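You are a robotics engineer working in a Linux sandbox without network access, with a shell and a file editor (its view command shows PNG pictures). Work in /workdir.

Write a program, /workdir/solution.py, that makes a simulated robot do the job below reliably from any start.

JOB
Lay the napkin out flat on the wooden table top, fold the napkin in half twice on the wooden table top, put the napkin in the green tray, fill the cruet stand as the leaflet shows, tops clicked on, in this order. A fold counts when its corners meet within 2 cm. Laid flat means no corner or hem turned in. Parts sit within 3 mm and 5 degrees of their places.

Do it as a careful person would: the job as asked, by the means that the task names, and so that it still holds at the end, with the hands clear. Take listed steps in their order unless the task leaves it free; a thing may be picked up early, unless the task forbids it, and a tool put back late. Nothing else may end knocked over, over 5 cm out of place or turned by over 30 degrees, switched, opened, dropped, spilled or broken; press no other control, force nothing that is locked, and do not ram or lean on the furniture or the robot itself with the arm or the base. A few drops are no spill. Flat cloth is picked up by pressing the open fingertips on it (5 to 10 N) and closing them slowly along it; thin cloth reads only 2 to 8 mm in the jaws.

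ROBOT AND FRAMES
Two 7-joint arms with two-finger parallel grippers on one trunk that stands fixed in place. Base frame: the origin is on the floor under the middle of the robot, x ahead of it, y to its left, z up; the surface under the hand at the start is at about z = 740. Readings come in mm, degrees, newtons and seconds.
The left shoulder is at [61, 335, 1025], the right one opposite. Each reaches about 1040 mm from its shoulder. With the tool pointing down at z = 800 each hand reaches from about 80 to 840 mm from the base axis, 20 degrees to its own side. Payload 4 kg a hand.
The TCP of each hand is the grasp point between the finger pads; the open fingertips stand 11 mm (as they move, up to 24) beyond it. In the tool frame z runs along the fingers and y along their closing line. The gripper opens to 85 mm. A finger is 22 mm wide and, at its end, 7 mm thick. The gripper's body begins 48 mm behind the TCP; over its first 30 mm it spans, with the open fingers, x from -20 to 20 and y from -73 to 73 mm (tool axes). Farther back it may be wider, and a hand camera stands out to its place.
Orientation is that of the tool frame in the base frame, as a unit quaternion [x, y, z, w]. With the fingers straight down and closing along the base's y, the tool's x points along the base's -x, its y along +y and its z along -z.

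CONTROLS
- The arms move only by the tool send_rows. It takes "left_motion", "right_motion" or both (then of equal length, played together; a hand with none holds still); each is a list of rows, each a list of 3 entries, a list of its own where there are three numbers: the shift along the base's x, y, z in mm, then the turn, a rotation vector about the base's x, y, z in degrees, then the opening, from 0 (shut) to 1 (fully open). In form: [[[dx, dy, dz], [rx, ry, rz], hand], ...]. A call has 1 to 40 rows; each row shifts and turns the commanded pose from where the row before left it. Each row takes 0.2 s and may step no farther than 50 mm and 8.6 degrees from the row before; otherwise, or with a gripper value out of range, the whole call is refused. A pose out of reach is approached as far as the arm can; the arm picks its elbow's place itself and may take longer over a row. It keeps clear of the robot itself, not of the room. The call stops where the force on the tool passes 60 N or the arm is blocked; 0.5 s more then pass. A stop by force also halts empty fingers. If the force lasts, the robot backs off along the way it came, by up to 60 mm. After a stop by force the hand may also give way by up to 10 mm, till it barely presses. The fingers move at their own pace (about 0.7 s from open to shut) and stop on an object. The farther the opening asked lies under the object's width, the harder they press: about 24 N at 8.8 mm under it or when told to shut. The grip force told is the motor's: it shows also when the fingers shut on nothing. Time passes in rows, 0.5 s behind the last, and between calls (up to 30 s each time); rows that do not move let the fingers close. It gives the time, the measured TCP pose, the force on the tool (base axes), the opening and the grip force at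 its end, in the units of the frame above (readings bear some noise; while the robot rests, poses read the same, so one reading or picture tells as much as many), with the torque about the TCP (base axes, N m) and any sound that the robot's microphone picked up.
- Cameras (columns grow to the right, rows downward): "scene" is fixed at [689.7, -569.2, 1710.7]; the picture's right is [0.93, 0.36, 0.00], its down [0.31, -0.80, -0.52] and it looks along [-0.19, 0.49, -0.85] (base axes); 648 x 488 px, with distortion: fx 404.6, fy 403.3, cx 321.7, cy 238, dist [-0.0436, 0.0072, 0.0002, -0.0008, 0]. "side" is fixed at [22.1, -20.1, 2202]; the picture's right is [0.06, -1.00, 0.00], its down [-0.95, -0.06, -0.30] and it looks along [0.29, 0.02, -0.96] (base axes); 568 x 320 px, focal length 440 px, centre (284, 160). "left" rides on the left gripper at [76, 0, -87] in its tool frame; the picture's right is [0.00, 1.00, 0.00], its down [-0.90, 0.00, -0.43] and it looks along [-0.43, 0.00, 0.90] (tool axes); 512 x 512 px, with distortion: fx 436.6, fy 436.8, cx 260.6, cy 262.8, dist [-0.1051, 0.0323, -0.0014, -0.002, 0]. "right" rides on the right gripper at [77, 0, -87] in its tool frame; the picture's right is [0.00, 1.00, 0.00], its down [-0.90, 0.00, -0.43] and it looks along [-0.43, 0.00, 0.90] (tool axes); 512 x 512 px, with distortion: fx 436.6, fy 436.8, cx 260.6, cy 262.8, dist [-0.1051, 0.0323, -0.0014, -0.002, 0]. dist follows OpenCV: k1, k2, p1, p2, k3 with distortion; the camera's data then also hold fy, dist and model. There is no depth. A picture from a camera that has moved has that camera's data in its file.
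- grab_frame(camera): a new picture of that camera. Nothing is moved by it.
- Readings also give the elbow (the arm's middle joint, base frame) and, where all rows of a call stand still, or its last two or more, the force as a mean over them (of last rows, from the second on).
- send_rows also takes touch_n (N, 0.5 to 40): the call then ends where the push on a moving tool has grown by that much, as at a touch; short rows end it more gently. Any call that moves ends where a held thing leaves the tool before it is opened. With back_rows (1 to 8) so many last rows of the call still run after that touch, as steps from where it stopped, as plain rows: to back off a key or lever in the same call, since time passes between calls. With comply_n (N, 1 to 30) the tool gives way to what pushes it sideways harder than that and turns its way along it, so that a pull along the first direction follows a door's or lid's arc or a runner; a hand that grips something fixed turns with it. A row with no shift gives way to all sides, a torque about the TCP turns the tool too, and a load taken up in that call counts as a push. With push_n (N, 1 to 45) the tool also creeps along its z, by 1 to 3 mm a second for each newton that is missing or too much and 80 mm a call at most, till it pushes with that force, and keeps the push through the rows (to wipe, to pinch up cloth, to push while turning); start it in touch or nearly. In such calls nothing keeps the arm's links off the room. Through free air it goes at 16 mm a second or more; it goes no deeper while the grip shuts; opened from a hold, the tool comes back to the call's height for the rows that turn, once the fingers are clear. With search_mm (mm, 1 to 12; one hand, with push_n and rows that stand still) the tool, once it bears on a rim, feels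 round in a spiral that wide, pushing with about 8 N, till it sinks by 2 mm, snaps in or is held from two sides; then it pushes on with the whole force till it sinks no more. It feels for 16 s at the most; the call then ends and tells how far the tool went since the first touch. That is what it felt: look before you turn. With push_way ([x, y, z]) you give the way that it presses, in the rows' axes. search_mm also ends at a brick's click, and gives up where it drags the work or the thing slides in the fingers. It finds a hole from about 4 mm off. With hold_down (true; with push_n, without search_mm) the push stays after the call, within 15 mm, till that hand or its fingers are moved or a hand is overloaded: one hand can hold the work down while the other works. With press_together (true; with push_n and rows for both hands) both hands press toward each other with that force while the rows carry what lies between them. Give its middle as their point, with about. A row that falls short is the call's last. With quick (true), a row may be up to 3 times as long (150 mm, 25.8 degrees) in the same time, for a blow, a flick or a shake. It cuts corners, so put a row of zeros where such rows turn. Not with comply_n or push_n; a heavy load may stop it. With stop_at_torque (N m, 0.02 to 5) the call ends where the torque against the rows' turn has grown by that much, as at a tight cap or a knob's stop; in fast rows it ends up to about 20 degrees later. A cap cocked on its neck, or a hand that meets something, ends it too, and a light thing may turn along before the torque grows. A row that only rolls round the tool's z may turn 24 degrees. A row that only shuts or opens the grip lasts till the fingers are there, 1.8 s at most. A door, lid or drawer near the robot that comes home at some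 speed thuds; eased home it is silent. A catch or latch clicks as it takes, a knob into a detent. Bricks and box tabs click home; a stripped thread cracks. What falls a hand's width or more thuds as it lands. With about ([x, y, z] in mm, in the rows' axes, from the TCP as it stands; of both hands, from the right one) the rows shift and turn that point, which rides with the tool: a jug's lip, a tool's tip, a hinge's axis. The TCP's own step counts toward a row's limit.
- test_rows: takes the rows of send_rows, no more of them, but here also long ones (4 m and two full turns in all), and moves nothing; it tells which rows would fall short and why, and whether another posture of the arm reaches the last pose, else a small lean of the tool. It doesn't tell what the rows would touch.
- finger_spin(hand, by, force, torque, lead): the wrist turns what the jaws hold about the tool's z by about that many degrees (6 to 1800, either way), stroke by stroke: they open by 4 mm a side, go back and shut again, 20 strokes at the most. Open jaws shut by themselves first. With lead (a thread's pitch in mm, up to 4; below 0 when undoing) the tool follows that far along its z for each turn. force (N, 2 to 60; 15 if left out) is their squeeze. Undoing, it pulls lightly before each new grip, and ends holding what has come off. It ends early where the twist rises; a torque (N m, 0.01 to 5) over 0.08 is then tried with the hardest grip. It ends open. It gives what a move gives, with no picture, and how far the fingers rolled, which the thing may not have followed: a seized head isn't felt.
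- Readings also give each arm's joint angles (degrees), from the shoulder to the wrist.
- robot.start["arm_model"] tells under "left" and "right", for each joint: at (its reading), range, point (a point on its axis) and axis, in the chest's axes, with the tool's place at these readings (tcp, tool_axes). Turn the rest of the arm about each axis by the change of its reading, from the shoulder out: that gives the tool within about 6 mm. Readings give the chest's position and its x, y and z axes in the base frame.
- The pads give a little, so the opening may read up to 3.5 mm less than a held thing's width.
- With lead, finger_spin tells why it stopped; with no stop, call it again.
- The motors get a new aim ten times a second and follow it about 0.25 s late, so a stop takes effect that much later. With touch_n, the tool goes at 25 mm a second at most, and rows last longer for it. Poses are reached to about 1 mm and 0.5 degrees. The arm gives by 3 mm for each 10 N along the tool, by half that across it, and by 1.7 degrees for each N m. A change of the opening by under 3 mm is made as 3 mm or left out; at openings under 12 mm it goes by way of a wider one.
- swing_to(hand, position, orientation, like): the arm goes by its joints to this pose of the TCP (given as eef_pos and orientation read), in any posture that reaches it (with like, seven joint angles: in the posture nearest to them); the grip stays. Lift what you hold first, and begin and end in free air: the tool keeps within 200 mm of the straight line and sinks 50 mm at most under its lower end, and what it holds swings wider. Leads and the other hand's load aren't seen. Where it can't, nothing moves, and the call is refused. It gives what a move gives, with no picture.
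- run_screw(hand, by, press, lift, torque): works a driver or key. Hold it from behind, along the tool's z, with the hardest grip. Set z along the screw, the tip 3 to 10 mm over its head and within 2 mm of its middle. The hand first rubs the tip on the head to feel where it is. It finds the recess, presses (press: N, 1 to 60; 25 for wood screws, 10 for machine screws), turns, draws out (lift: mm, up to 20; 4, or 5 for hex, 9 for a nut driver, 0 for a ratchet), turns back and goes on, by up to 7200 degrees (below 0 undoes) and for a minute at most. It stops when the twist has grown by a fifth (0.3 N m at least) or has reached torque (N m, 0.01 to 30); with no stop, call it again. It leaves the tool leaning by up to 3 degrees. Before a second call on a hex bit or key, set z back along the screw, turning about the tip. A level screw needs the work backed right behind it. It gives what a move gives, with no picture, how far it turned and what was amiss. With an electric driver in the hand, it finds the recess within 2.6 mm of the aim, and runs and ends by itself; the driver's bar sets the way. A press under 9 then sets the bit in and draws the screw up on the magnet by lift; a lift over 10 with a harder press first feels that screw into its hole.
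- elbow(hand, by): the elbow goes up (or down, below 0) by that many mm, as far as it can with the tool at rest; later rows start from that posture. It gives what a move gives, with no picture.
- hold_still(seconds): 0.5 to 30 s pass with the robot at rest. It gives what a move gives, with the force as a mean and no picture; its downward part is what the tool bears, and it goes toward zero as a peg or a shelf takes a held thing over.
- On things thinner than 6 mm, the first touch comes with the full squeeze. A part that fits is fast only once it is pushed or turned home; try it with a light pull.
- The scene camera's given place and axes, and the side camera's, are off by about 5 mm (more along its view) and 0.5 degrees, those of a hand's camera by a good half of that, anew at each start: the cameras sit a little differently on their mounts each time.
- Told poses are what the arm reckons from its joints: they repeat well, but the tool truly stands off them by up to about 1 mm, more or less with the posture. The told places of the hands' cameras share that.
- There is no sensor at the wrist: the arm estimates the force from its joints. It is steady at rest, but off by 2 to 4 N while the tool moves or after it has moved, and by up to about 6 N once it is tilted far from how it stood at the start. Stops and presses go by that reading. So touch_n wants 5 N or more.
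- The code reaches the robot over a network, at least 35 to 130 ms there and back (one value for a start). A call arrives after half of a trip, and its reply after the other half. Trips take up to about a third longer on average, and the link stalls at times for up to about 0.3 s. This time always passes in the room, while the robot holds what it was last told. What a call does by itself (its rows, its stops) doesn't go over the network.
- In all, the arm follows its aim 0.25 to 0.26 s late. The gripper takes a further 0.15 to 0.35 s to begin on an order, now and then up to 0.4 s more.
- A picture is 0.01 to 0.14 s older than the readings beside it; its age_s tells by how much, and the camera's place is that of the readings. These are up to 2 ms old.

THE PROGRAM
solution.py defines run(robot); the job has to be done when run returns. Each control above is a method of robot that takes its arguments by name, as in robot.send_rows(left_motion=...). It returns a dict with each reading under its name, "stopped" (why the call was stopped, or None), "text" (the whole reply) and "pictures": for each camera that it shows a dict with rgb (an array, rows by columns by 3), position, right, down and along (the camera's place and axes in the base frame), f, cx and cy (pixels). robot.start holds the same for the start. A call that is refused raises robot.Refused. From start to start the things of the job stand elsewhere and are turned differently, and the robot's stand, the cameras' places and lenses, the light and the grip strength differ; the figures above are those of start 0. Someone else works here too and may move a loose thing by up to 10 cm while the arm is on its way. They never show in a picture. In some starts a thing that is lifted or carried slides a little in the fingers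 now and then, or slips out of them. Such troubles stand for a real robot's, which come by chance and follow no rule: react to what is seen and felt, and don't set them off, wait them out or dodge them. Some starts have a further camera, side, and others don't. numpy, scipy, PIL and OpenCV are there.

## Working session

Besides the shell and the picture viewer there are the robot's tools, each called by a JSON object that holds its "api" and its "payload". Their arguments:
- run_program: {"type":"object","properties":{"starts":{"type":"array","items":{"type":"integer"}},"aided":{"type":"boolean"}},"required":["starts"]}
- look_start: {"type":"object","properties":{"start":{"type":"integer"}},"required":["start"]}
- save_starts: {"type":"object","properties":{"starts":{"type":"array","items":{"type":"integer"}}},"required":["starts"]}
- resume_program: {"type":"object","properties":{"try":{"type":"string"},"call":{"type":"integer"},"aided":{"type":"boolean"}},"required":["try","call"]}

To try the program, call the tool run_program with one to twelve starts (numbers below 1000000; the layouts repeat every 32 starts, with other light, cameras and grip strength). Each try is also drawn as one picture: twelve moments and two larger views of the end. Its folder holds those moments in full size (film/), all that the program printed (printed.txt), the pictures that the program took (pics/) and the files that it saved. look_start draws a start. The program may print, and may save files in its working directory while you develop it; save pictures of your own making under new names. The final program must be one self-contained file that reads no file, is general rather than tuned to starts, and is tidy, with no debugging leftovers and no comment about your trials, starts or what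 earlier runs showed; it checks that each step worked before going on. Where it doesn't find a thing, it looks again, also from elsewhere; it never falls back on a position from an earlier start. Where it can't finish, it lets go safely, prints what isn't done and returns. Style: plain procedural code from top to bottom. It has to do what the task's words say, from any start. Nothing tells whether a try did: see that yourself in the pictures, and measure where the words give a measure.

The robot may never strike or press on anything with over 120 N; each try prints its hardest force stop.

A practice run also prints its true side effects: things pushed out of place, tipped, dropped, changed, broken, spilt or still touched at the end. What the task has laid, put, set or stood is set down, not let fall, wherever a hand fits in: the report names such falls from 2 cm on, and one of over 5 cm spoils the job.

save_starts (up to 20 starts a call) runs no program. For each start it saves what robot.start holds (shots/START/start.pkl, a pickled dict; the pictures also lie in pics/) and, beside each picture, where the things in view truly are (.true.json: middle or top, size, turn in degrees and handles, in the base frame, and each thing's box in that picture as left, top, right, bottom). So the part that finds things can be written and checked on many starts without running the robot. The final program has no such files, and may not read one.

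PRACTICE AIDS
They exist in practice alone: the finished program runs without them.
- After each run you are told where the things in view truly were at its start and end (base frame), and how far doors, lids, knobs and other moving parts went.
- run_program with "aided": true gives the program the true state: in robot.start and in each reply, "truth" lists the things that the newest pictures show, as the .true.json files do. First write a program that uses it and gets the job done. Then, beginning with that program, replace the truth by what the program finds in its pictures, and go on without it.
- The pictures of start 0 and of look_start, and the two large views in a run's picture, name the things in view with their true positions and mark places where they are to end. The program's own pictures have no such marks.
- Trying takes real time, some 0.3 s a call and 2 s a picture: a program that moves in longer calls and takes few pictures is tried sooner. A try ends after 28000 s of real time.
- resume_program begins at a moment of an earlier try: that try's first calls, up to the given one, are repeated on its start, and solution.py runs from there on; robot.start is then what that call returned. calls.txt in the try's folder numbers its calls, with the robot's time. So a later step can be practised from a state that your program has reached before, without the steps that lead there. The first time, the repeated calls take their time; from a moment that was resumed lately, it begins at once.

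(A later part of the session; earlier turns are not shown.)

```bash
cd /workdir; cat dev/p7_napkin.py
```

```text
# ---------------------------------------------------------------- handling the napkin

SIDE = {"left": 1, "right": -1}
FINGERS = 24.0
# Where the fingers pinch a corner: along the hem between the hands, and in from it.
CORNER_PINCH = [37.0, 15.0]
PINCH_WIDTH = 44
# How the shut fingertips run to open a corner that is turned under: out from its hinge, and up from the table.
ROLL_BACK = [(13, 2.4), (-1, 2.4), (-8, 11), (-17, 18), (-31, 17), (-39, 11)]
WIPE_OUT = [(-63, 32), (-83, 32), (-88, 3.4), (13, 3.4)]
# The corners of a fold have to lie closer together than this, as the outline shows them.
CORNERS_MEET = 18.0
# How the flap's hinge runs to the hem when the strip's end is stood up, and the least that the jaws read on two layers.
FLAP_ANGLE, TWO_LAYERS = 60.0, 1.4
# The heading, from the tray's own, along which the napkin is drawn in: near the tray's diagonal, but clear of the leaflet.
TRAY_APPROACH = 122.0
MOST_PASSES, MOST_FOLDS = 20, 8


def near_edge():
    return state["board"]["foot"][0] + TABLE_MIDDLE[0] - TABLE_SIZE[0] / 2


def far_edge(y):
    """How far from the robot the spread napkin can lie before it meets the leaflet."""
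    x, far_hem = 900.0, np.array([(0, y + side * NAPKIN / 2, TABLE) for side in (1, -1)])
    while local(state["leaflet"], far_hem + [x, 0, 0])[:, 0].max() > 0:
        x -= 4
    return x


def work_middle():
    """The middle of the free strip between the board, the tray, the leaflet and the table's near edge."""
    board, tray = state["board"]["foot"], state["tray"]
    tray_side = tray["foot"][1] - TRAY[0] / np.sqrt(2) * np.cos(np.radians(abs(wrap(tray["yaw"], 90)) - 45))
    y = (board[1] + BOARD[1] / 2 + tray_side) / 2
    return np.array([min(max(470.0, near_edge() + NAPKIN / 2 + 55), far_edge(y) - NAPKIN / 2 - 40), y])


def see_napkin(place, z=TABLE + 1):
    """The whole napkin as the left camera sees it from above; it is searched for if it is not at the place."""
    if distance(position("right"), REST["right"]) > 5:
        rest("right")
    elsewhere = [work_middle() + offset for offset in ((0, 0), (0, 300), (0, -200))]
    for _ in range(7):
        picture = view_from("left", place - [45, 0], 520, 0.0)
        shape = napkin_shape([picture], place, z)
        if shape is None:
            place = elsewhere[0]
            elsewhere = elsewhere[1:] + [place]
            continue
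        shape["picture"] = picture
        middle = (shape["outline"].min(0) + shape["outline"].max(0)) / 2
        around = np.c_[shape["outline"], 0 * shape["outline"][:, 0] + z][:, None] + np.mgrid[-9:10:18, -9:10:18, :1].reshape(3, -1).T
        if distance(middle, place) < 25 or distance(middle, place) < 90 and sample(picture["clear"], project(picture, around)).min() > 0.5:
            return shape
        place = middle
    raise Unfinished("the napkin was not found")


def tip_pose(hand, tip, yaw, pitch=0.0, roll=0.0, fingers=FINGERS):
    """The pose with the fingertips' lowest edge at a point, leaning as much more as the arm's reach asks."""
    way = outward = direction(bearing(hand, tip))
    if abs(direction(yaw) @ outward) > 0.6 and tip[2] < TABLE + 40:
        way = direction(yaw)
    elif tip[0] < 420 and tip[2] > TABLE + 120 and distance(tip, SHOULDER[hand]) < 520:
        way = direction(0)
    for more in sorted(range(-48, 49, 2), key=abs) + [0]:
        axes = tool_axes(yaw, direction(yaw) * pitch + direction(yaw + 90) * roll + way * more)
        point = tip - axes[:, 2] * fingers + UP * 11 * abs(axes[2, 0])
        if wrist_in_range(hand, point, axes):
            break
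    return point, axes


def fingertips(hand):
    return position(hand) + orientation(hand)[:, 2] * FINGERS


def pair_at(middle, z, angle, span, turns, fingers=FINGERS):
    """Poses of both hands, `span` apart on a line that runs toward the left one; turns are (yaw off the line, pitch, roll)."""
    return {hand: tip_pose(hand, at_height(middle + direction(angle) * SIDE[hand] * span / 2, z),
                           angle + turns[hand][0], *turns[hand][1:], fingers=fingers) for hand in turns}


def gap_between(poses, width):
    balls = hand_balls(width)
    left, right = (poses[hand][0] + balls[:, :3] @ poses[hand][1].T for hand in HANDS)
    return float((np.linalg.norm(left[:, None] - right, axis=2) - balls[:, 3] - balls[:, 3:]).min())


def strain(hand, pose, width):
    """How awkward a pose is for an arm: its lean, its wrist's turn and how near it comes to things."""
    yaw, lean = yaw_and_lean(pose[1])
    swing = abs(wrap(yaw - bearing(hand, pose[0])))
    return (np.linalg.norm(lean) / 12 + max(swing - 130, 0) ** 2 / 150 + max(5 - hand_room([pose], width), 0)
            + 50 * (not wrist_in_range(hand, *pose)))


def plan_pair(stages, span, yaws, width, roll=0.0):
    """The least awkward turns for both hands through stages (middle, z, angle), the first of them on the cloth, and their cost."""
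    options = {hand: [] for hand in HANDS}
    for hand in HANDS:
        for yaw in yaws[hand]:
            for pitch in range(-24, 25, 6):
                turns = (yaw, pitch, roll * np.sin(np.radians(yaw + 90)))
                poses = [pair_at(*stage, span, {hand: turns})[hand] for stage in stages]
                askew = abs(poses[0][1][2, 1]) * 57 - abs(roll)
                cost = np.mean([strain(hand, pose, width * (pose is poses[0])) for pose in poses]) + abs(askew)
                options[hand].append((cost, turns, poses))
    plans = [(left[0] + right[0] + max(38 - min(gap_between(dict(zip(HANDS, poses)), width) for poses in zip(left[2], right[2])), 0) / 4,
              {"left": left[1], "right": right[1]}) for left in options["left"] for right in options["right"]]
    return min(plans, key=lambda plan: plan[0])


def come_over(poses, width, height):
    """Brings the hands to a height over poses, round each other and the things. False if the arms cannot get there."""
    over = {hand: (point + UP * height, axes) for hand, (point, axes) in poses.items()}
    ways = []
    for hand in poses:
        state["grip"][hand] = width
        raise_elbow(hand)
    for level, aside in ((0, 0), (910, 0), (910, 70), (910, 150), (980, 150), (980, 240)):
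        stops = [{hand: eased(hand, at_height(point + [0, SIDE[hand] * aside, 0], max(point[2], level)), axes)
                  for hand, (point, axes) in ends.items()}
                 for ends in ({hand: (position(hand), orientation(hand)) for hand in poses}, over)]
        paths = route(stops + [over], 42)
        room = min(hand_room(path, width) for path in paths.values())
        if len(poses) == 2:
            room = min(room, *(gap_between(dict(zip(paths, both)), width) - 30 for both in zip(*paths.values())))
        ways.append((-min(room, 12) // 3, len(ways), paths))
    for _, _, paths in sorted(ways):
        if in_reach({hand: paths[hand] + [poses[hand]] for hand in poses}):
            return not follow(paths)
    return False


def holding(hands=HANDS):
    return all(opening(hand) > 0.7 for hand in hands)


def clear_off(hands=HANDS):
    """Opens the fingers a little and lifts them off the cloth."""
    set_grip(hands, [12, 24])
    follow(path_to({hand: eased(hand, position(hand) + UP * 90, orientation(hand)) for hand in hands}, 25))


def slide_fingers(ways, widths, force):
    """Takes pressed fingers through openings while each hand moves its way by half of the change, so one finger stays put."""
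    start = state["grip"][next(iter(ways))]
    steps = np.abs(np.diff([start, *widths])) / 2
    state["grip"].update({hand: float(widths[-1]) for hand in ways})
    send({f"{hand}_motion": [[[*(way * step).tolist(), 0.0], [0.0, 0.0, 0.0], float(width) / FULL_OPENING]
                             for step, width in zip(steps, widths)] for hand, way in ways.items()}, push_n=force)


def pinch_up(poses, width, way=np.zeros(2), force=8):
    """Presses the open fingertips on the cloth under them and closes them along it."""
    hands = list(poses)
    follow(path_to({hand: (point - axes[:, 2] * 6, axes) for hand, (point, axes) in poses.items()}, 8), touch_n=12)
    set_grip(hands, [width] * (force - 1), push_n=force)
    slide_fingers({hand: way for hand in hands}, np.linspace(width, 0, 6)[1:], force - 1)
    shift(hands, UP * 12, 10)


def pinch(poses, width, way=np.zeros(2)):
    """Pinches the cloth at the poses, wider where it slides out. True if each hand then holds it; if not, all have let go."""
    if not come_over(poses, width, 50):
        return False
    pinch_up(poses, width, way)
    missed = {hand: pose for hand, pose in poses.items() if not holding([hand])}
    if missed:
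        set_grip(missed, [width + 10])
        pinch_up(missed, width + 10, way)
    held = holding(poses)
    if not held:
        clear_off(list(poses))
    return held


def lay_down(start, end, floor, hang, angle, span, turns):
    """Lowers hanging cloth along a curve that brushes its hem back on the table and keeps it drawn out behind the hands."""
    shares = np.linspace(0, 1, int(distance(start, end) / 13))
    heights = floor + 6 + hang * (1 - shares ** 1.6) + 24 * np.maximum(1 - shares / 0.2, 0) ** 2
    stops = [pair_at(start + (end - start) * share, z, angle, span, turns) for share, z in zip(shares, heights)]
    follow(route(stops[:1], 20))
    if follow(route(stops[1:])):
        follow(route(stops[-1:], 15), touch_n=15)


def laying_line(way):
    """Where the hands begin and end as they lay the napkin down away from the robot (1) or toward it (-1)."""
    x, y = work_middle()
    end = x + NAPKIN / 2 - CORNER_PINCH[1] if way > 0 else max(near_edge() + 34, 245)
    start = max(end - 390, 235) if way > 0 else min(end + 390, far_edge(y) - 8)
    return np.array([start, y]), np.array([end, y])


def hold_at(shape, point, along, inward, worth, red=None):
    """A place to pinch along a hem. It is worth less on a fold or where the cloth stands up: layers that are pinched together cling."""
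    patch = point + np.mgrid[-30:31:4, -13:-2:5].reshape(2, -1).T @ np.array([along, inward])
    worth -= 1.6 * max(0.85 - hem_match(shape["picture"], point - inward * CORNER_PINCH[1], along, inward), 0)
    return {"point": point, "along": along, "inward": inward, "red": red, "worth": worth - np.clip(0.04 * (bulge(shape, patch) - 4), 0, 0.3)}


def possible_holds(shape):
    """Corners and stretches of the outline, each as held for the hem that leaves it anticlockwise and for the one that leaves clockwise."""
    holds, line = [], shape["outline"]
    for corner in true_corners(shape):
        hems = [corner["hems"], corner["hems"][::-1]]
        least = min(hem_match(shape["picture"], corner["point"] + 24 * along, along, inward) for along, inward in hems)
        if corner["score"] > 0.27:
            worth = 0.75 + min(corner["score"], 0.6) / 2 - max(0.75 - least, 0)
            holds.append([hold_at(shape, corner["point"] + CORNER_PINCH @ axes, *axes, worth, red)
                          for axes, red in zip(hems, (corner["red"], corner["red"][::-1]))])
    for behind, point, ahead in zip(*(np.roll(line, step, axis=0)[::16] for step in (28, 0, -28))):
        along, middle = unit(ahead - behind), (ahead + behind) / 2
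        inward = direction(heading(along) + 90)
        holds.append([hold_at(shape, (middle + point) / 2 + inward * CORNER_PINCH[1], sense * along, inward, 0.6 - distance(point, middle) / 40)
                      for sense in (1, -1)])
    return holds


def fetch_napkin(shape):
    """Lifts the napkin with one hand off whatever it lies on and lays it lengthwise in the free strip."""
    ways = []
    for hold, _ in possible_holds(shape):
        on_tray = np.abs(local(state["tray"], at_height(hold["point"], 0))[:2]).max() < TRAY[0] / 2
        tip, worth = at_height(hold["point"], floor_at(hold["point"]) + 5 * on_tray), hold["worth"] + 0.08 * state["random"].normal()
        for hand in HANDS:
            for way in (1, -1):
                yaw = heading(-way * hold["inward"])
                ways.append((strain(hand, tip_pose(hand, tip, yaw), PINCH_WIDTH) + (hand == "right") - 15 * worth, hand, tip, yaw, way))
    _, hand, tip, yaw, way = min(ways, key=lambda entry: entry[0])
    if hand == "right":
        rest("left")
    if pinch({hand: tip_pose(hand, tip, yaw)}, PINCH_WIDTH):
        turns, (start, end) = {hand: (0.0, 0.0, 0.0)}, laying_line(way)
        lifted = tip[:2] + (shape["cells"].mean(0) - tip[:2]) * 0.6
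        follow(route([{hand: tip_pose(hand, at_height(lifted, TABLE + 370), yaw)}, pair_at(start, TABLE + 370, 0, 0, turns)], 35))
        lay_down(start, end, TABLE + 10, 335, 0, 0, turns)
        clear_off([hand])


def share_a_hem(first, second):
    """Whether two holds are corners whose stripes tell that one hem runs between them."""
    return bool(first["red"] and second["red"]) and first["red"][0] == second["red"][0] and first["red"][1] != second["red"][1]


def ways_to_hold(shape):
    """Pairs of places to lift the napkin by, with their worth: best are two of its corners that share a hem."""
    holds, ways = possible_holds(shape), []
    for first, _ in holds:
        for _, second in holds:
            between = second["point"] - first["point"]
            if 135 < np.linalg.norm(between) < NAPKIN - 40:
                facing = (first["along"] - second["along"]) @ unit(between) / 2
                worth = first["worth"] + second["worth"] + (0.3 + open_share(shape) ** 2) * facing + np.linalg.norm(between) / 1000
                ways.append((worth + 0.35 * share_a_hem(first, second), first, second))
    return ways


def plan_spreading(left, right):
    """How the hands pinch at two places and which way they then draw the napkin out, and the cost of it."""
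    between = left["point"] - right["point"]
    plan = {"middle": (left["point"] + right["point"]) / 2, "angle": heading(between), "span": np.linalg.norm(between), "off": {},
            "holds": {"left": left, "right": right}}
    yaws, bulk = {}, 0.0
    for hand, hold in zip(HANDS, (left, right)):
        swing = wrap(heading(hold["along"]) + SIDE[hand] * 90 - bearing(hand, hold["point"]))
        plan["off"][hand] = np.clip(swing, -135, 135) - swing
        yaws[hand] = [bearing(hand, hold["point"]) + np.clip(swing, -135, 135) - plan["angle"]]
        bulk += hold["inward"] @ direction(heading(hold["along"]) + SIDE[hand] * 90)
    plan["way"] = 1 if bulk < -0.5 else -1
    plan["z"] = max(floor_at(left["point"]), floor_at(right["point"]))
    cost, plan["turns"] = plan_pair([(plan["middle"], plan["z"], plan["angle"])], plan["span"], yaws, PINCH_WIDTH)
    crossed = max(abs(wrap(plan["angle"] - 90)) - 95, 0)
    return cost + sum(map(abs, plan["off"].values())) / 12 + crossed / 8 + 2 * (plan["way"] < 0), plan


def choose_holds(shape, boldness):
    """The best plan to spread the napkin, or None; the bolder, the more of a chance the lesser ones get."""
    ways = [(worth + boldness * state["random"].normal(), first, second) for worth, first, second in ways_to_hold(shape)]
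< truncated lines 286-334 >
...an_pair(turned, span, dict.fromkeys(HANDS, yaws), width, roll * (1 - flip / 90))
            plans.append((cost + crossed / 8, turned, turns))
    return min(plans, key=lambda plan: plan[0])


def smooth(shape, share, width):
    """Draws ridges out with the fingertips of both hands, on each line at a share of the sides where the napkin lies too narrow."""
    corners, line, pulls = as_rectangle(shape)[0], shape["outline"], 0
    for turns, place in ((0, share), (0, 1 - share), (1, share), (1, 1 - share)):
        first, second, third, fourth = np.roll(corners, turns, axis=0)
        start, end = first + (second - first) * place, fourth + (third - fourth) * place
        middle, way = (start + end) / 2, unit(end - start)
        frame = np.array([way, [-way[1], way[0]]])
        along, aside = ((line - middle) @ frame.T).T
        ends = [np.mean([along[np.argmin(np.abs(aside - finger) + 999 * (along * sense < 0))] for finger in (-width / 2, width / 2)])
                for sense in (1, -1)]
        span, middle = ends[0] - ends[1], middle + way * sum(ends) / 2
        under = [middle + (np.mgrid[-3:4:3, -4:5:4].reshape(2, -1).T + [sense * (span / 2 - 7), finger]) @ frame
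                 for sense in (1, -1) for finger in (-width / 2 - 3, width / 2 + 3)]
        if span > NAPKIN - 7 or max(bulge(shape, patch, 50) for patch in under) > 8:
            continue
        inset = width / 15
        _, ((_, _, angle),), hands = both_ways([(middle, TABLE, heading(way))], span - 2 * inset, (0, 180), width)
        over, on = (pair_at(middle, TABLE + up, angle, span - 2 * (inset + more), hands, fingertip_reach(width)) for up, more in ((20, 7), (4, 0)))
        if come_over(over, width, 25):
            follow(route([over, on], 10))
            set_grip(HANDS, [width] * 4, push_n=6)
            step = at_height(direction(angle), 0) * (NAPKIN + 4 - span) / 10
            follow({hand: [(position(hand) + SIDE[hand] * step * count, orientation(hand)) for count in range(1, 6)] for hand in HANDS}, push_n=5)
            shift(HANDS, UP * 45, 25)
            pulls += 1
    return pulls


def smooth_middle(shape):
    return smooth(shape, 0.3, FULL_OPENING)


def smooth_hems(shape):
    return smooth(shape, 0.055, 14.0)


def turn_out(shape):
    """Opens the corners that are turned under: the shut fingers roll each one back till its tip springs free, then wipe it outward."""
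    corners, tries = as_rectangle(shape)[0], 0
    for corner in corners:
        hinge = shape["outline"][np.argmin(np.linalg.norm(shape["outline"] - corner, axis=1))]
        outward = unit(unit(corner - hinge) + unit(corner - corners.mean(0)))
        if distance(hinge, corner) < 10.5 or bulge(shape, hinge - outward * 8 + np.mgrid[-4:5:2, -4:5:2].reshape(2, -1).T, 50) < 4:
            continue
        ways = []
        for hand in HANDS:
            for yaw in heading(outward) + np.array([90, -90]):
                poses = [tip_pose(hand, at_height(hinge + outward * out, TABLE + up), yaw) for out, up in ROLL_BACK + WIPE_OUT]
                poses = [{hand: (point + UP * 7 * abs(axes[2, 1]), axes)} for point, axes in poses]
                ways.append((np.mean([strain(hand, pose[hand], 0) for pose in poses]) + (hand == "right") / 4, hand, poses))
        _, hand, poses = min(ways, key=lambda way: way[0])
        rest(HANDS[hand == "left"])
        if come_over(poses[0], 0, 35):
            follow(route(poses[:1], 10), touch_n=10)
            follow(route(poses[1:len(ROLL_BACK)], 3.5))
            follow(route(poses[len(ROLL_BACK):], 7))
            withdraw(hand, 50)
            tries += 1
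    return tries


def on_free_wood(shape):
    line = np.c_[shape["outline"], np.zeros(len(shape["outline"])) + TABLE]
    return board_distance(line[:, :2]).min() > -5 and room_at(line).min() > -5


def lay_flat():
    """Works on the napkin until it lies flat on the wood. Each time that it has been spread, its small faults are tried in turn."""
    passes, misses, remedies = 0, 0, []
    while passes < MOST_PASSES:
        shape = see_napkin(work_middle())
        add_relief(shape, view_aslant("left", shape["picture"]))
        _, sides, stray = as_rectangle(shape)
        if sides.min() > NAPKIN - 50 and stray < 35:
            flat = open_share(shape) > 0.955 and nothing_turned_in(shape) and on_free_wood(shape)
            while remedies and (flat and remedies[0] is turn_out or not remedies[0](shape)):
                remedies.pop(0)
            if remedies:
                remedies.pop(0)
                continue
            if flat:
                return shape
        passes, remedies = passes + 1, [smooth_middle, turn_out, smooth_hems, turn_out, smooth_middle, smooth_hems]
        plan = misses < 3 and not in_tray(shape) and choose_holds(shape, 0.04 * min(passes - 1, 4) + 0.12 * misses)
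        if plan:
            misses = 0 if spread(plan) else misses + 1
        else:
            fetch_napkin(shape)
            misses = 0
    raise Unfinished("the napkin could not be laid flat")


def folded_to(shape, length, width):
    """Whether the napkin's outline has the size that even layers give."""
    _, sides, stray = as_rectangle(shape)
    excess = np.sort(sides) - [width, width, length, length]
    return stray < 15 and excess.min() > -16 and excess.max() < 14


def corners_meet(shape, loose=0):
    """Whether the twice folded napkin has its corners together. Those that lie apart jut from the outline as steps."""
    corners = np.roll(as_rectangle(shape)[0], -loose, axis=0)
    line = shape["outline"][np.linalg.norm(shape["outline"] - corners[0], axis=1) < 60]
    steps = line[np.argmax(line @ direction(heading(corners[0] - corners[2]) + np.array([-31, 31])), axis=0)] if len(line) else corners[:2]
    return folded_to(shape, NAPKIN / 2, NAPKIN / 2) and distance(*steps) < CORNERS_MEET


def leaning(hand, tip, yaw, lean):
    """The pose with the fingertips at a point and as much of a lean as the arm's reach allows."""
    for share in np.linspace(1, 0, 13):
        axes = tool_axes(yaw, lean * share)
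        if wrist_in_range(hand, tip - axes[:, 2] * FINGERS, axes):
            return tip - axes[:, 2] * FINGERS, axes
    return tip_pose(hand, tip, yaw)


def fold_first(shape):
    """Lifts the flat napkin by its midline and lays it down toward the left, so that the halves lie on each other.

    The left hand keeps hold of the crease's far end. Returns the strip's corners and that hand's pitch on the cloth, or None.
    """
    middle, corners = work_middle(), as_rectangle(shape)[0]
    far, near = (hem_middle(shape["picture"], *corners[pair]) for pair in ([1, 2], [3, 0]))
    centre, span, angle = (far + near) / 2, distance(far, near) - 32, heading(far - near)
    start, end = middle - [0, 145], middle + [0, 120]
    stages = [(centre, TABLE, angle), (start, TABLE + 165, 0), (end, TABLE, 0)]
    _, turns = plan_pair(stages, span, {"left": (0,), "right": (0, 180)}, 38)
    if not pinch(pair_at(*stages[0], span, turns), 38):
        return None
    pitch = yaw_and_lean(orientation("left"))[1] @ direction(angle)
    follow(route([pair_at(centre - [0, 30], TABLE + 170, angle, span, turns)], 20))
    lay_down(start, end, TABLE, 135, 0, span * 1.02, turns)
    clear_off(["right"])
    move("right", *tip_pose("right", at_height(middle - [60, 130], TABLE + 200), 0))
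    strip = napkin_shape([view_from("right", middle - [70, 40], 470, 0.0)], middle + [0, 60])
    if strip and holding(["left"]):
        strip["outline"] = strip["outline"][np.linalg.norm(strip["outline"] - fingertips("left")[:2], axis=1) > 45]
        corners, sides, _ = as_rectangle(strip)
        if np.abs(sides - [NAPKIN, NAPKIN / 2] * 2).max() < 14:
            return corners, pitch
    clear_off(["left"])
    return None


def take_loose_corners(angle, pitch):
    """The left hand stands the strip's far end up as a flap, and the right hand takes both of its loose corners by their faces."""
    hinge, outward, held = direction(angle + 180 - FLAP_ANGLE), direction(angle + 90 - FLAP_ANGLE), fingertips("left")[:2]
    yaw, height = angle - FLAP_ANGLE, 97.0
    foot = held - outward * height
    stops = [{"left": leaning("left", at_height(foot + outward * height * direction(90 * share)[0], TABLE + 6 + height * direction(90 * share)[1]),
                              angle - FLAP_ANGLE * share, -hinge * (FLAP_ANGLE + pitch) * share)} for share in (1 / 3, 2 / 3, 1)]
    flap = stops[-1]["left"][1] @ turn([0, -pitch, 0])
    point, axes = leaning("right", at_height(foot, TABLE + 6 + height) + flap @ [-10, -8, 122], yaw, hinge * 25)
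    state["grip"]["right"] = 60
    if travel("right", *eased("right", point - axes[:, 2] * 70 + UP * 40, axes)):
        return False
    follow(route(stops, 15))
    for deeper in (0, 8):
        follow(route([{"right": (point + axes[:, 2] * depth, axes)} for depth in (-50, deeper)], 15))
        set_grip(["right"], [40, 20, 10, 0, 0])
        if opening("right") > TWO_LAYERS:
            return True
        set_grip(["right"], [60])
    return False


def fold_second(corners, pitch):
    """Carries the strip's far end over to its near end, along a line that neither drags the lower half nor rolls the crease."""
    angle = heading(corners[1] - corners[0])
    along, across = direction(angle), direction(angle + 90)
    if take_loose_corners(angle, pitch):
        span = np.linalg.norm(fingertips("left") - fingertips("right")) - 2
        stops = []
        for far, z, yaw, outward, back in ((150, 138, -90, 58, 0), (90, 78, -130, 50, 18), (25, 17, -165, 38, 35), (10, 11, -170, 35, 35)):
            right = at_height(corners[0] + along * far + across * 15, TABLE + z)
            stops.append({"left": leaning("left", right + at_height(across * span - along * 3, 0), angle + yaw, -across * outward),
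                          "right": leaning("right", right, angle - 90, along * back + across * outward / 6)})
        follow(route(stops, 16))
    set_grip(HANDS, [8, 14])
    follow(path_to({hand: (position(hand) - orientation(hand)[:, 2] * 35, orientation(hand)) for hand in HANDS}, 10))
    clear_off()
    for hand in HANDS:
        rest(hand)
    return see_napkin(corners[0] + (along + across) * NAPKIN / 4)


def locate_tray():
    """Fixes the tray's place from above; it is looked for from farther off if it is not where it was."""
    for away, reach in ((490, 30), (600, 150), (660, 150)):
        near = state["tray"]["foot"][:2]
        tray = find_patch([view_from("left", near, away, 0.0)], "tray", TRAY, TABLE + TRAY[2] - 2, near, reach, range(-45, 45, 5))
        if tray["score"] > 0.45:
            state["tray"] = tray
            return
    raise Unfinished("the tray was not found")


def slide_pressed(place, goal, yaw, width):
    """Slides cloth along the table under the left hand's pressing fingertips, which turn from a yaw to none."""
    start, end = (tip_pose("left", at_height(xy, TABLE + 14), angle, fingers=fingertip_reach(width)) for xy, angle in ((place, yaw), (goal, 0)))
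    if come_over({"left": start}, width, 30):
        move("left", *start, speed=10)
        set_grip(["left"], [width] * 6, push_n=5)
        move("left", at_height(end[0], position("left")[2]), end[1], speed=12, push_n=5)
        shift(["left"], UP * 60, 25)


def slide_to_tray(shape):
    """Slides the folded napkin until its closed corner points into the tray."""
    corners, ahead = as_rectangle(shape)[0], wrap(state["tray"]["yaw"], 90) + TRAY_APPROACH
    goal, angle = state["tray"]["foot"][:2] - direction(ahead) * 275, ahead - heading(corners[2] - corners[0])
    while room_at(at_height(goal + direction(ahead - 90) * NAPKIN / 2.8, TABLE), ["tray"]) < 15:
        goal[0] -= 5
    slide_pressed(corners.mean(0), goal, -angle, FULL_OPENING)
    return see_napkin(goal)


def put_in_tray(shape):
    """Takes the closed corner with one finger on the napkin and one beyond it, and draws it in straight and low over the rim."""
    corners, middle, square = as_rectangle(shape)[0], state["tray"]["foot"][:2], wrap(state["tray"]["yaw"], 90)
    closed = min(corners, key=lambda corner: distance(corner, middle))
    ahead, width, inset = heading(closed - corners.mean(0)), 60, 50
    start, end = closed - direction(ahead) * inset, middle + direction(square + 137) * 76
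    pose = tip_pose("left", at_height(start + direction(ahead) * width / 2, TABLE + 2), ahead - 90, 0, -3, fingertip_reach(width))
    if not pinch({"left": pose}, width, -direction(ahead)):
        return see_napkin(corners.mean(0))
    follow(route([{"left": leaning("left", at_height(start + (end - start) * share, TABLE + z), ahead + (square + 131 - ahead) * share - 90,
                                   -direction(ahead) * back)}
                  for share, z, back in ((0.06, 45, 12), (0.2, 58, 20), (0.45, 58, 20), (0.7, 55, 20), (1, 14, 20))], 14))
    set_grip(["left"], [13, 25, 37, 37])
    withdraw("left", 80)
    return see_napkin(middle, TABLE + 9)


def in_tray(shape):
    line = np.c_[shape["outline"], np.zeros(len(shape["outline"]))]
    return np.abs(local(state["tray"], line)[:, :2]).max() < TRAY[0] / 2 - 6


def uncover_stand():
    """Draws the napkin off the stand, if it lies on it, by a flat place far from it."""
    for _ in range(4):
        shape = see_napkin(work_middle() - [0, 60])
        cells = np.c_[shape["cells"], np.zeros(len(shape["cells"]))]
        if "stand" in state and (np.abs(local(state["stand"], cells)[:, :2]).max(1) < STAND[0] / 2).sum() < 120:
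            return
        add_relief(shape, view_aslant("left", shape["picture"]))
        stand = state.get("stand", state["board"])["foot"][:2]
        hold = max((hold for pair in possible_holds(shape) for hold in pair),
                   key=lambda hold: hold["worth"] + distance(hold["point"], stand) / 300 + min(room_at(at_height(hold["point"], TABLE)), 45) / 30)
        goals = hold["point"] + np.outer(np.arange(10, 120, 10), unit(hold["point"] - stand))
        free = np.cumprod([hand_room([tip_pose("left", at_height(goal, TABLE), 0)], 14, ["stand"]) > 12 for goal in goals])
        slide_pressed(hold["point"], goals[max(free.sum() - 1, 0)], 0, 14)
        if "stand" not in state:
            rest("left")
            survey()
    rest("left")
    survey(["stand"])


def do_napkin():
    """A fold whose corners do not meet is shaken out and made anew."""
    for _ in range(MOST_FOLDS):
        strip = fold_first(lay_flat())
        if not strip:
            continue
        shape = fold_second(*strip)
        if not corners_meet(shape):
            continue
        locate_tray()
        shape = slide_to_tray(see_napkin(shape["cells"].mean(0)))
        for _ in range(3):
            if distance(shape["cells"].mean(0), state["tray"]["foot"]) > TRAY[0]:
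                shape = put_in_tray(shape)
        if in_tray(shape) and corners_meet(shape, 1):
            return
    raise Unfinished("the napkin could not be folded neatly and put in the tray")
```

```bash
cd /workdir; sed -n 284,336p dev/p7_napkin.py; cat dev/p6_cloth.py; cat dev/p8_job.py dev/p9_run.py
```

```text
    """The best plan to spread the napkin, or None; the bolder, the more of a chance the lesser ones get."""
    ways = [(worth + boldness * state["random"].normal(), first, second) for worth, first, second in ways_to_hold(shape)]
    plans = []
    for worth, first, second in sorted(ways, key=lambda way: -way[0])[:60]:
        for holds in ((first, second), (second, first)):
            if holds[0]["point"][1] > holds[1]["point"][1] - 90 and all(cost > -worth for cost, _ in plans):
                cost, plan = plan_spreading(*holds)
                plans += [(cost / 15 - worth, plan)] * int(cost < 14)
    return min(plans, key=lambda entry: entry[0])[1] if plans else None


def spread(plan):
    """Lifts the napkin by two places, draws it taut and lays it down again. False if the hands found no hold."""
    span, turns, way = plan["span"], plan["turns"], plan["way"]
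    if not pinch(pair_at(plan["middle"], plan["z"], plan["angle"], span, turns), PINCH_WIDTH):
        return False
    (start, end), angle = laying_line(way), 90 + wrap(plan["angle"] - 90)
    level = {hand: np.array([plan["off"][hand] - 90, 0.0, 0.0]) for hand in HANDS}
    stops = [pair_at(plan["middle"], TABLE + 110, angle, span - 12, turns)]
    for share in (0.25, 0.5, 0.75, 1.0):
        blend = {hand: level[hand] + (1 - share) * (turns[hand] + np.array([plan["angle"] - angle, 0, 0]) - level[hand]) for hand in HANDS}
        stops.append(pair_at(plan["middle"] + (work_middle() - plan["middle"]) * share, TABLE + min(110 + 330 * share, 335),
                             angle + (90 - angle) * share, min(span - 12, span + (205 - span) * share), blend))
    follow(route(stops, 35))
    wide = np.arange(3.0, (276 - distance(*map(fingertips, HANDS))) / 2, 3.0)
    if len(wide) and holding():
        follow({hand: [(position(hand) + [0, SIDE[hand] * step, 0], orientation(hand)) for step in wide] for hand in HANDS}, touch_n=6)
    span = distance(*map(fingertips, HANDS)) - 4
    lay_down(start, end - [way * 12, 0], TABLE + 30, 254, 90, span, level)
    comb_out(end, way, span, level)
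    if span < 255 and share_a_hem(*plan["holds"].values()):
        set_grip(HANDS, [0] * 4, push_n=4)
        slide_fingers({hand: np.array([0.0, SIDE[hand]]) for hand in HANDS}, [13, 28, *[PINCH_WIDTH] * 3], 4)
    clear_off()
    return True


def comb_out(end, way, span, turns):
    """Touches down moving inward and back, which brushes the tips that hang beside the fingers outward on the table."""
    follow(route([pair_at(end - [way * back, 0], TABLE + z, 90, span - narrower, turns)
                  for back, z, narrower in ((14, 24, 10), (22, 7, 36), (22, 7, 36), (0, 7, 0))], 7))


def both_ways(stages, span, yaws, width, roll=0.0):
    """The better of the two ways to share out the ends of a line: its cost, stages and turns."""
    plans = []
    for flip in (0, 180):
        turned = [(middle, z, angle + flip) for middle, z, angle in stages]
        crossed = max(abs(wrap(turned[0][2] - 90)) - 95, 0)
        if crossed < 45:
            cost, turns = plan_pair(turned, span, dict.fromkeys(HANDS, yaws), width, roll * (1 - flip / 90))
            plans.append((cost + crossed / 8, turned, turns))
    return min(plans, key=lambda plan: plan[0])


# ---------------------------------------------------------------- seeing the napkin

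# The napkin's side, its stripes and the narrower stripe along each hem.
NAPKIN, STRIPE, HEM_STRIPE = 312.0, 14.65, 9.5


def napkin_shape(pictures, middle, z=TABLE + 1):
    """The napkin as seen from straight above: its outline, anticlockwise, and its cells of one mm. None if not in view."""
    red, places = plan_view(pictures, "red", middle, 360, z, 1)
    free = on_table(places)
    red = (free & (red > 0.5)).astype(np.uint8)
    checks = cv2.morphologyEx(red, cv2.MORPH_CLOSE, disc(31))
    cloth, pale = (plan_view(pictures, name, middle, 360, z, 1)[0] for name in ("cloth", "paleness"))
    cloth = (cloth > 0.5) & (pale > 0.7 * np.median(np.r_[pale[red > 0], 0]))
    rim = cv2.dilate(red, disc(31)) & cloth & (board_distance(places[..., :2]) > 1)
    rim[rim > 0] = room_at(places[rim > 0], ["tray"]) > 3
    count, labels, sizes, _ = cv2.connectedComponentsWithStats(cv2.morphologyEx(checks | rim, cv2.MORPH_OPEN, disc(5)))
    if count < 2 or sizes[1:, cv2.CC_STAT_AREA].max() < 5000:
        return None
    mask = ndimage.binary_fill_holes(labels == 1 + np.argmax(sizes[1:, cv2.CC_STAT_AREA]))
    border = max(cv2.findContours(mask.astype(np.uint8), cv2.RETR_EXTERNAL, cv2.CHAIN_APPROX_NONE)[0], key=len)[:, 0]
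    line = ndimage.gaussian_filter1d(places[border[:, 1], border[:, 0], :2], 1.5, axis=0, mode="wrap")
    if cv2.contourArea(line.astype(np.float32), oriented=True) < 0:
        line = line[::-1]
    return {"outline": line, "cells": places[mask][:, :2]}


def add_relief(shape, second):
    """Notes how high the napkin stands everywhere: at that level its checks agree between its picture and a second one."""
    levels, likeness = np.arange(-8.0, 56.0), []
    for z in levels:
        views = [plan_view([picture], "light", shape["cells"].mean(0), 250, TABLE + z, 2)[0] for picture in (shape["picture"], second)]
        one, other = (view - blurred(view, 2.4) for view in views)
        likeness.append(blurred(one * other, 2.4) / np.sqrt((blurred(one ** 2, 2.4) + 2e-4) * (blurred(other ** 2, 2.4) + 2e-4)))
    shape["relief"] = np.where(np.max(likeness, 0) > 0.55, levels[np.argmax(likeness, 0)], 20).astype(np.float32)
    shape["origin"] = shape["cells"].mean(0) - 250
    shape["relief"] -= min(bulge(shape, shape["cells"][::5], 5), 5)


def bulge(shape, points, percent=85):
    """How high the napkin stands at the highest of some points. A single layer lies flat; a fold stands up as a roll."""
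    return float(np.percentile(sample(shape["relief"], (points - shape["origin"])[:, ::-1] / 2), percent))


def check_likeness(redness, stripes):
    """How like each row of samples is to each of the check patterns; these are told as stripe numbers along both threads."""
    patterns = np.array([0.0, 0.4, 1.0])[(np.floor(stripes) % 2).sum(-1).astype(int)]
    redness, patterns = (layer - layer.mean(1, keepdims=True) for layer in (redness, patterns))
    return redness @ patterns.T / np.outer(np.linalg.norm(redness, axis=1) + 0.1, np.linalg.norm(patterns, axis=1))


def hem_match(picture, point, along, inward):
    """How well the napkin's edge has the stripes of a hem about a point. Along a fold they run askew or begin elsewhere."""
    patch = np.mgrid[-18:19:3, 2:23:2.5].reshape(2, -1).T
    places = point + (patch + np.array([[0, -2], [0, 0], [0, 2]])[:, None]) @ np.array([along, inward])
    redness = sample(softened(picture, "redness", 0.5), project(picture, np.insert(places, 2, TABLE + 1, axis=-1)))
    return check_likeness(redness, (patch - [0, HEM_STRIPE]) / STRIPE + np.mgrid[0:2:0.2, 0:2].reshape(2, -1).T[:, None]).max()


def corner_match(picture, values, sigma):
    """How well corners (x, y, heading of the first hem) match, for each colouring of the stripes at their two hems."""
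    steps = np.arange(2.0, 39.0, 3.0)
    patch = np.stack(np.meshgrid(steps, steps, indexing="ij"), -1).reshape(-1, 2)
    stripes = (patch - HEM_STRIPE) / STRIPE + 1 + np.array([(0, 0), (0, 1), (1, 0), (1, 1)])[:, None]
    hems = [np.vstack([np.c_[steps, 0 * steps + side], np.c_[0 * steps + side, steps]]) for side in (2.0, -2.0)]
    frames = turn(np.outer(values[:, 2], -UP))[:, :2]
    redness, inside, outside = (
        sample(softened(picture, name, sigma / 2), project(picture, np.c_[values[:, :2], 0 * values[:, 0] + TABLE + 2][:, None] + points @ frames))
        for name, points in (("redness", patch), ("cloth", hems[0]), ("cloth", hems[1])))
    return check_likeness(redness, stripes) * np.maximum((inside - outside).mean(1, keepdims=True), 0)


def corner_near(picture, point, yaw, reach):
    """The best match for a corner of the napkin near a point: its place, its two hems, their colours and its score."""
    guesses = grid_about(point, reach, 3, yaw + np.arange(-20, 21, 5))
    values, score = best_fit(lambda values, sigma: corner_match(picture, values, sigma).max(1), guesses, [1.5, 1.5, 3])
    second_is_red, first_is_red = divmod(int(corner_match(picture, values[None], 1.0).argmax()), 2)
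    return {"point": values[:2], "hems": direction(values[2] + np.array([0, 90])).T, "red": (first_is_red, second_is_red), "score": score}


def true_corners(shape):
    """The corners of the outline, each with how well it has the stripes of the napkin's own corners."""
    line = shape["outline"]
    ahead, behind = (np.roll(line, step, axis=0) - line for step in (-22, 22))
    angle = (heading(behind.T) - heading(ahead.T)) % 360
    sharpest = np.nonzero((angle == ndimage.minimum_filter1d(angle, 31, mode="wrap")) & (angle < 135))[0]
    return [corner_near(shape["picture"], line[index], heading(ahead[index]) + angle[index] / 2 - 45, 6) for index in sharpest]


def as_rectangle(shape):
    """Straight lines through the outline's four sides: their corners, anticlockwise from the near right, their lengths and its worst stray."""
    line = shape["outline"]
    corners = cv2.boxPoints(cv2.minAreaRect(line.astype(np.float32))).astype(float)
    corners = corners[np.argsort(heading((corners - corners.mean(0)).T))]
    for _ in range(3):
        sides = []
        for first, second in zip(corners, np.roll(corners, -1, axis=0)):
            along = unit(second - first)
            share, off = (line - first) @ along / distance(first, second), (line - first) @ [-along[1], along[0]]
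            near = line[(share > 0.08) & (share < 0.92) & (np.abs(off) < 40)]
            vx, vy, x, y = cv2.fitLine(np.vstack([near, first, second]).astype(np.float32), cv2.DIST_HUBER, 2, 0.01, 0.01)[:, 0]
            sides.append([vy, -vx, vy * x - vx * y])
        corners = np.array([np.linalg.lstsq(pair[:, :2], pair[:, 2], rcond=None)[0]
                            for pair in np.stack([np.roll(sides, 1, axis=0), sides], 1)])
    stray = max(abs(cv2.pointPolygonTest(corners.astype(np.float32), point.tolist(), True)) for point in line[::3])
    gaps = np.linalg.norm(line[:, None] - corners, axis=2).min(0)
    return corners, np.linalg.norm(np.roll(corners, -1, axis=0) - corners, axis=1), max(stray, gaps.max() - 3)


def open_share(shape):
    return len(shape["cells"]) / NAPKIN ** 2


def nothing_turned_in(shape):
    """Whether the spread napkin shows its own corners and hems. Opposite hems differ in colour; one turned in shows the wrong one."""
    rough = as_rectangle(shape)[0]
    corners = [corner_near(shape["picture"], point, heading(after - point), 9) for point, after in zip(rough, np.roll(rough, -1, axis=0))]
    points, reds = (np.array([corner[key] for corner in corners]) for key in ("point", "red"))
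    colours_fit = all(reds[:, 0] == np.roll(reds[:, 1], -1)) and all(reds[:, 0] != np.roll(reds[:, 0], 2))
    dent = max(cv2.pointPolygonTest(points.astype(np.float32), point.tolist(), True) for point in shape["outline"][::3])
    shortest = np.linalg.norm(points - np.roll(points, 1, axis=0), axis=1).min()
    return colours_fit and min(corner["score"] for corner in corners) > 0.22 and dent < 11 and shortest > NAPKIN - 16


def hem_middle(picture, first, second):
    """The napkin's own middle on the side from one corner to the next: the nearest place where its stripes change."""
    along, middle = unit(second - first), (first + second) / 2
    offsets, depths = np.arange(-2 * STRIPE, 2 * STRIPE, 0.5), np.arange(3, 3 + 2 * STRIPE)
    places = at_height(middle, TABLE + 1) + offsets[:, None, None] * at_height(along, 0) + depths[:, None] * np.cross(UP, at_height(along, 0))
    profile = sample(softened(picture, "redness", 0.5), project(picture, places)).mean(1)
    reddest = np.angle((profile - profile.mean()) @ np.exp(1j * np.pi * offsets / STRIPE)) * STRIPE / np.pi
    return middle + along * wrap(reddest + STRIPE / 2, STRIPE)


# ---------------------------------------------------------------- the job

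def clear_work_area():
    """Moves the bottles and the stand out of the strip where the napkin is to be spread."""
    if "stand" not in state:
        uncover_stand()
        rest("left")
    for name in KINDS:
        persist(park_part, name)
    uncover_stand()
    rest("left")
    persist(park_stand)


def let_go_safely():
    """Sets down whatever the hands still hold and lifts them."""
    for hand in HANDS:
        if state["grip"][hand] == 0:
            shift([hand], UP * (TABLE + 15 - position(hand)[2]), 8, touch_n=7)
            set_grip([hand], [min(opening(hand) + 24, FULL_OPENING)])
            withdraw(hand, 70)
    state.pop("held", None)


def attempt(what, step, *arguments):
    """Takes a step of the job; where it fails, lets go and tells what is not done."""
    try:
        step(*arguments)
    except (Unfinished, state["robot"].Refused) as reason:
        print(f"Not done: {what} ({reason})")
        let_go_safely()
        return False
    return True


def run(robot):
    state.update(robot=robot, reply=robot.start, grip=dict.fromkeys(HANDS, FULL_OPENING), cameras={}, placed=[], clicks=0,
                 random=np.random.default_rng(0))
    if attempt("any of the job", first_look):
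        attempt("clearing a place for the napkin", clear_work_area)
        attempt("the napkin", do_napkin)
        attempt("the cruet stand", fill_stand)
        for hand in HANDS:
            rest(hand)
```

```bash
cd /workdir; cat dev/build.sh dev/lab.sh dev/nl.py dev/story.py dev/ed.py; nproc
```

```text
#!/bin/bash
# build.sh [experiment]: assembles solution.py
cd /workdir
if [ -n "$1" ]; then cat dev/p[0-8]*.py dev/xlib.py dev/$1.py > solution.py; else cat dev/p[0-9]*.py > solution.py; fi
python3 -m py_compile solution.py && wc -l solution.py
#!/bin/bash
# lab.sh START 'python body of job()'
cd /workdir; (cat dev/labbase.py; echo "START=$1"; echo "def job():"; echo "$2" | sed 's/^/    /') > dev/x7.py; dev/build.sh x7
import sys,re,glob
for d in sorted(glob.glob(f'/workdir/runs/{sys.argv[1]}_*'),key=lambda d:int(d.split('start')[1])):
    if len(sys.argv)>2 and d.split('start')[1] not in sys.argv[2:]: continue
    out=[]
    for l in open(d+'/log.txt'):
        l=l.strip()
        if l.startswith('SEE'): m=re.match(r'SEE n(\d+).png (.*?) +st',l); out.append(f'[{m[2]}]')
        elif l.startswith('holds'): w=l.split(); out.append(w[1]+(('+' if w[5]=='1' else '-') if len(w)>2 else ''))
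        elif l.startswith(('smooth','fetch','fold_','put_in')): out.append(l.split()[0].replace('_napkin','').replace('fold_','F').upper()[:5])
        elif l.startswith('pinch') and ' o0.' in l: out.append('miss')
        elif l.startswith('MEET'): out.append('meet'+l.split()[1][0])
        elif l.startswith(('DONE','UNFIN','CRASH','Not done')): out.append('\n   <'+l[:110]+'>')
    print(d.split('/')[-1],' '.join(out))
import sys,glob,cv2,numpy as np,os
# story.py RUN SCALE START[:from[:to]] ... [h]
run,scale=sys.argv[1],float(sys.argv[2]); H='h' in sys.argv; rows=[]
for a in sys.argv[3:]:
    if a=='h': continue
    p=a.split(':'); F=sorted(glob.glob(f'/workdir/runs/{run}_start{p[0]}/n*.png')); F=F[int(p[1]) if len(p)>1 else 0:int(p[2]) if len(p)>2 else None]
    row=[]; hs=[]
    for f in F:
        im=cv2.imread(f); cv2.putText(im,p[0]+' '+f[-8:-4],(4,16),0,0.55,(0,255,255),2); row.append(im)
        h=f[:-8]+'h'+f[-7:]; hs.append(cv2.imread(h) if os.path.exists(h) else im*0)
    rows.append(row)
    if H: rows.append(hs)
n=max(map(len,rows)); im=np.vstack([np.hstack(r+[r[0]*0]*(n-len(r))) for r in rows]); cv2.imwrite('/workdir/view/a.png',cv2.resize(im,None,fx=scale,fy=scale,interpolation=cv2.INTER_AREA))
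def edit(f):
    global s,F
    F='/workdir/dev/'+f; s=open(F).read()
def save(): open(F,'w').write(s)
def rep(a,b):
    global s
    assert s.count(a)==1,(s.count(a),a)
    s=s.replace(a,b)
def block(start,end,new):
    global s
    i=s.index(start); j=s.index(end,i) if end else len(s)
    s=s[:i]+new+s[j:]
2
```

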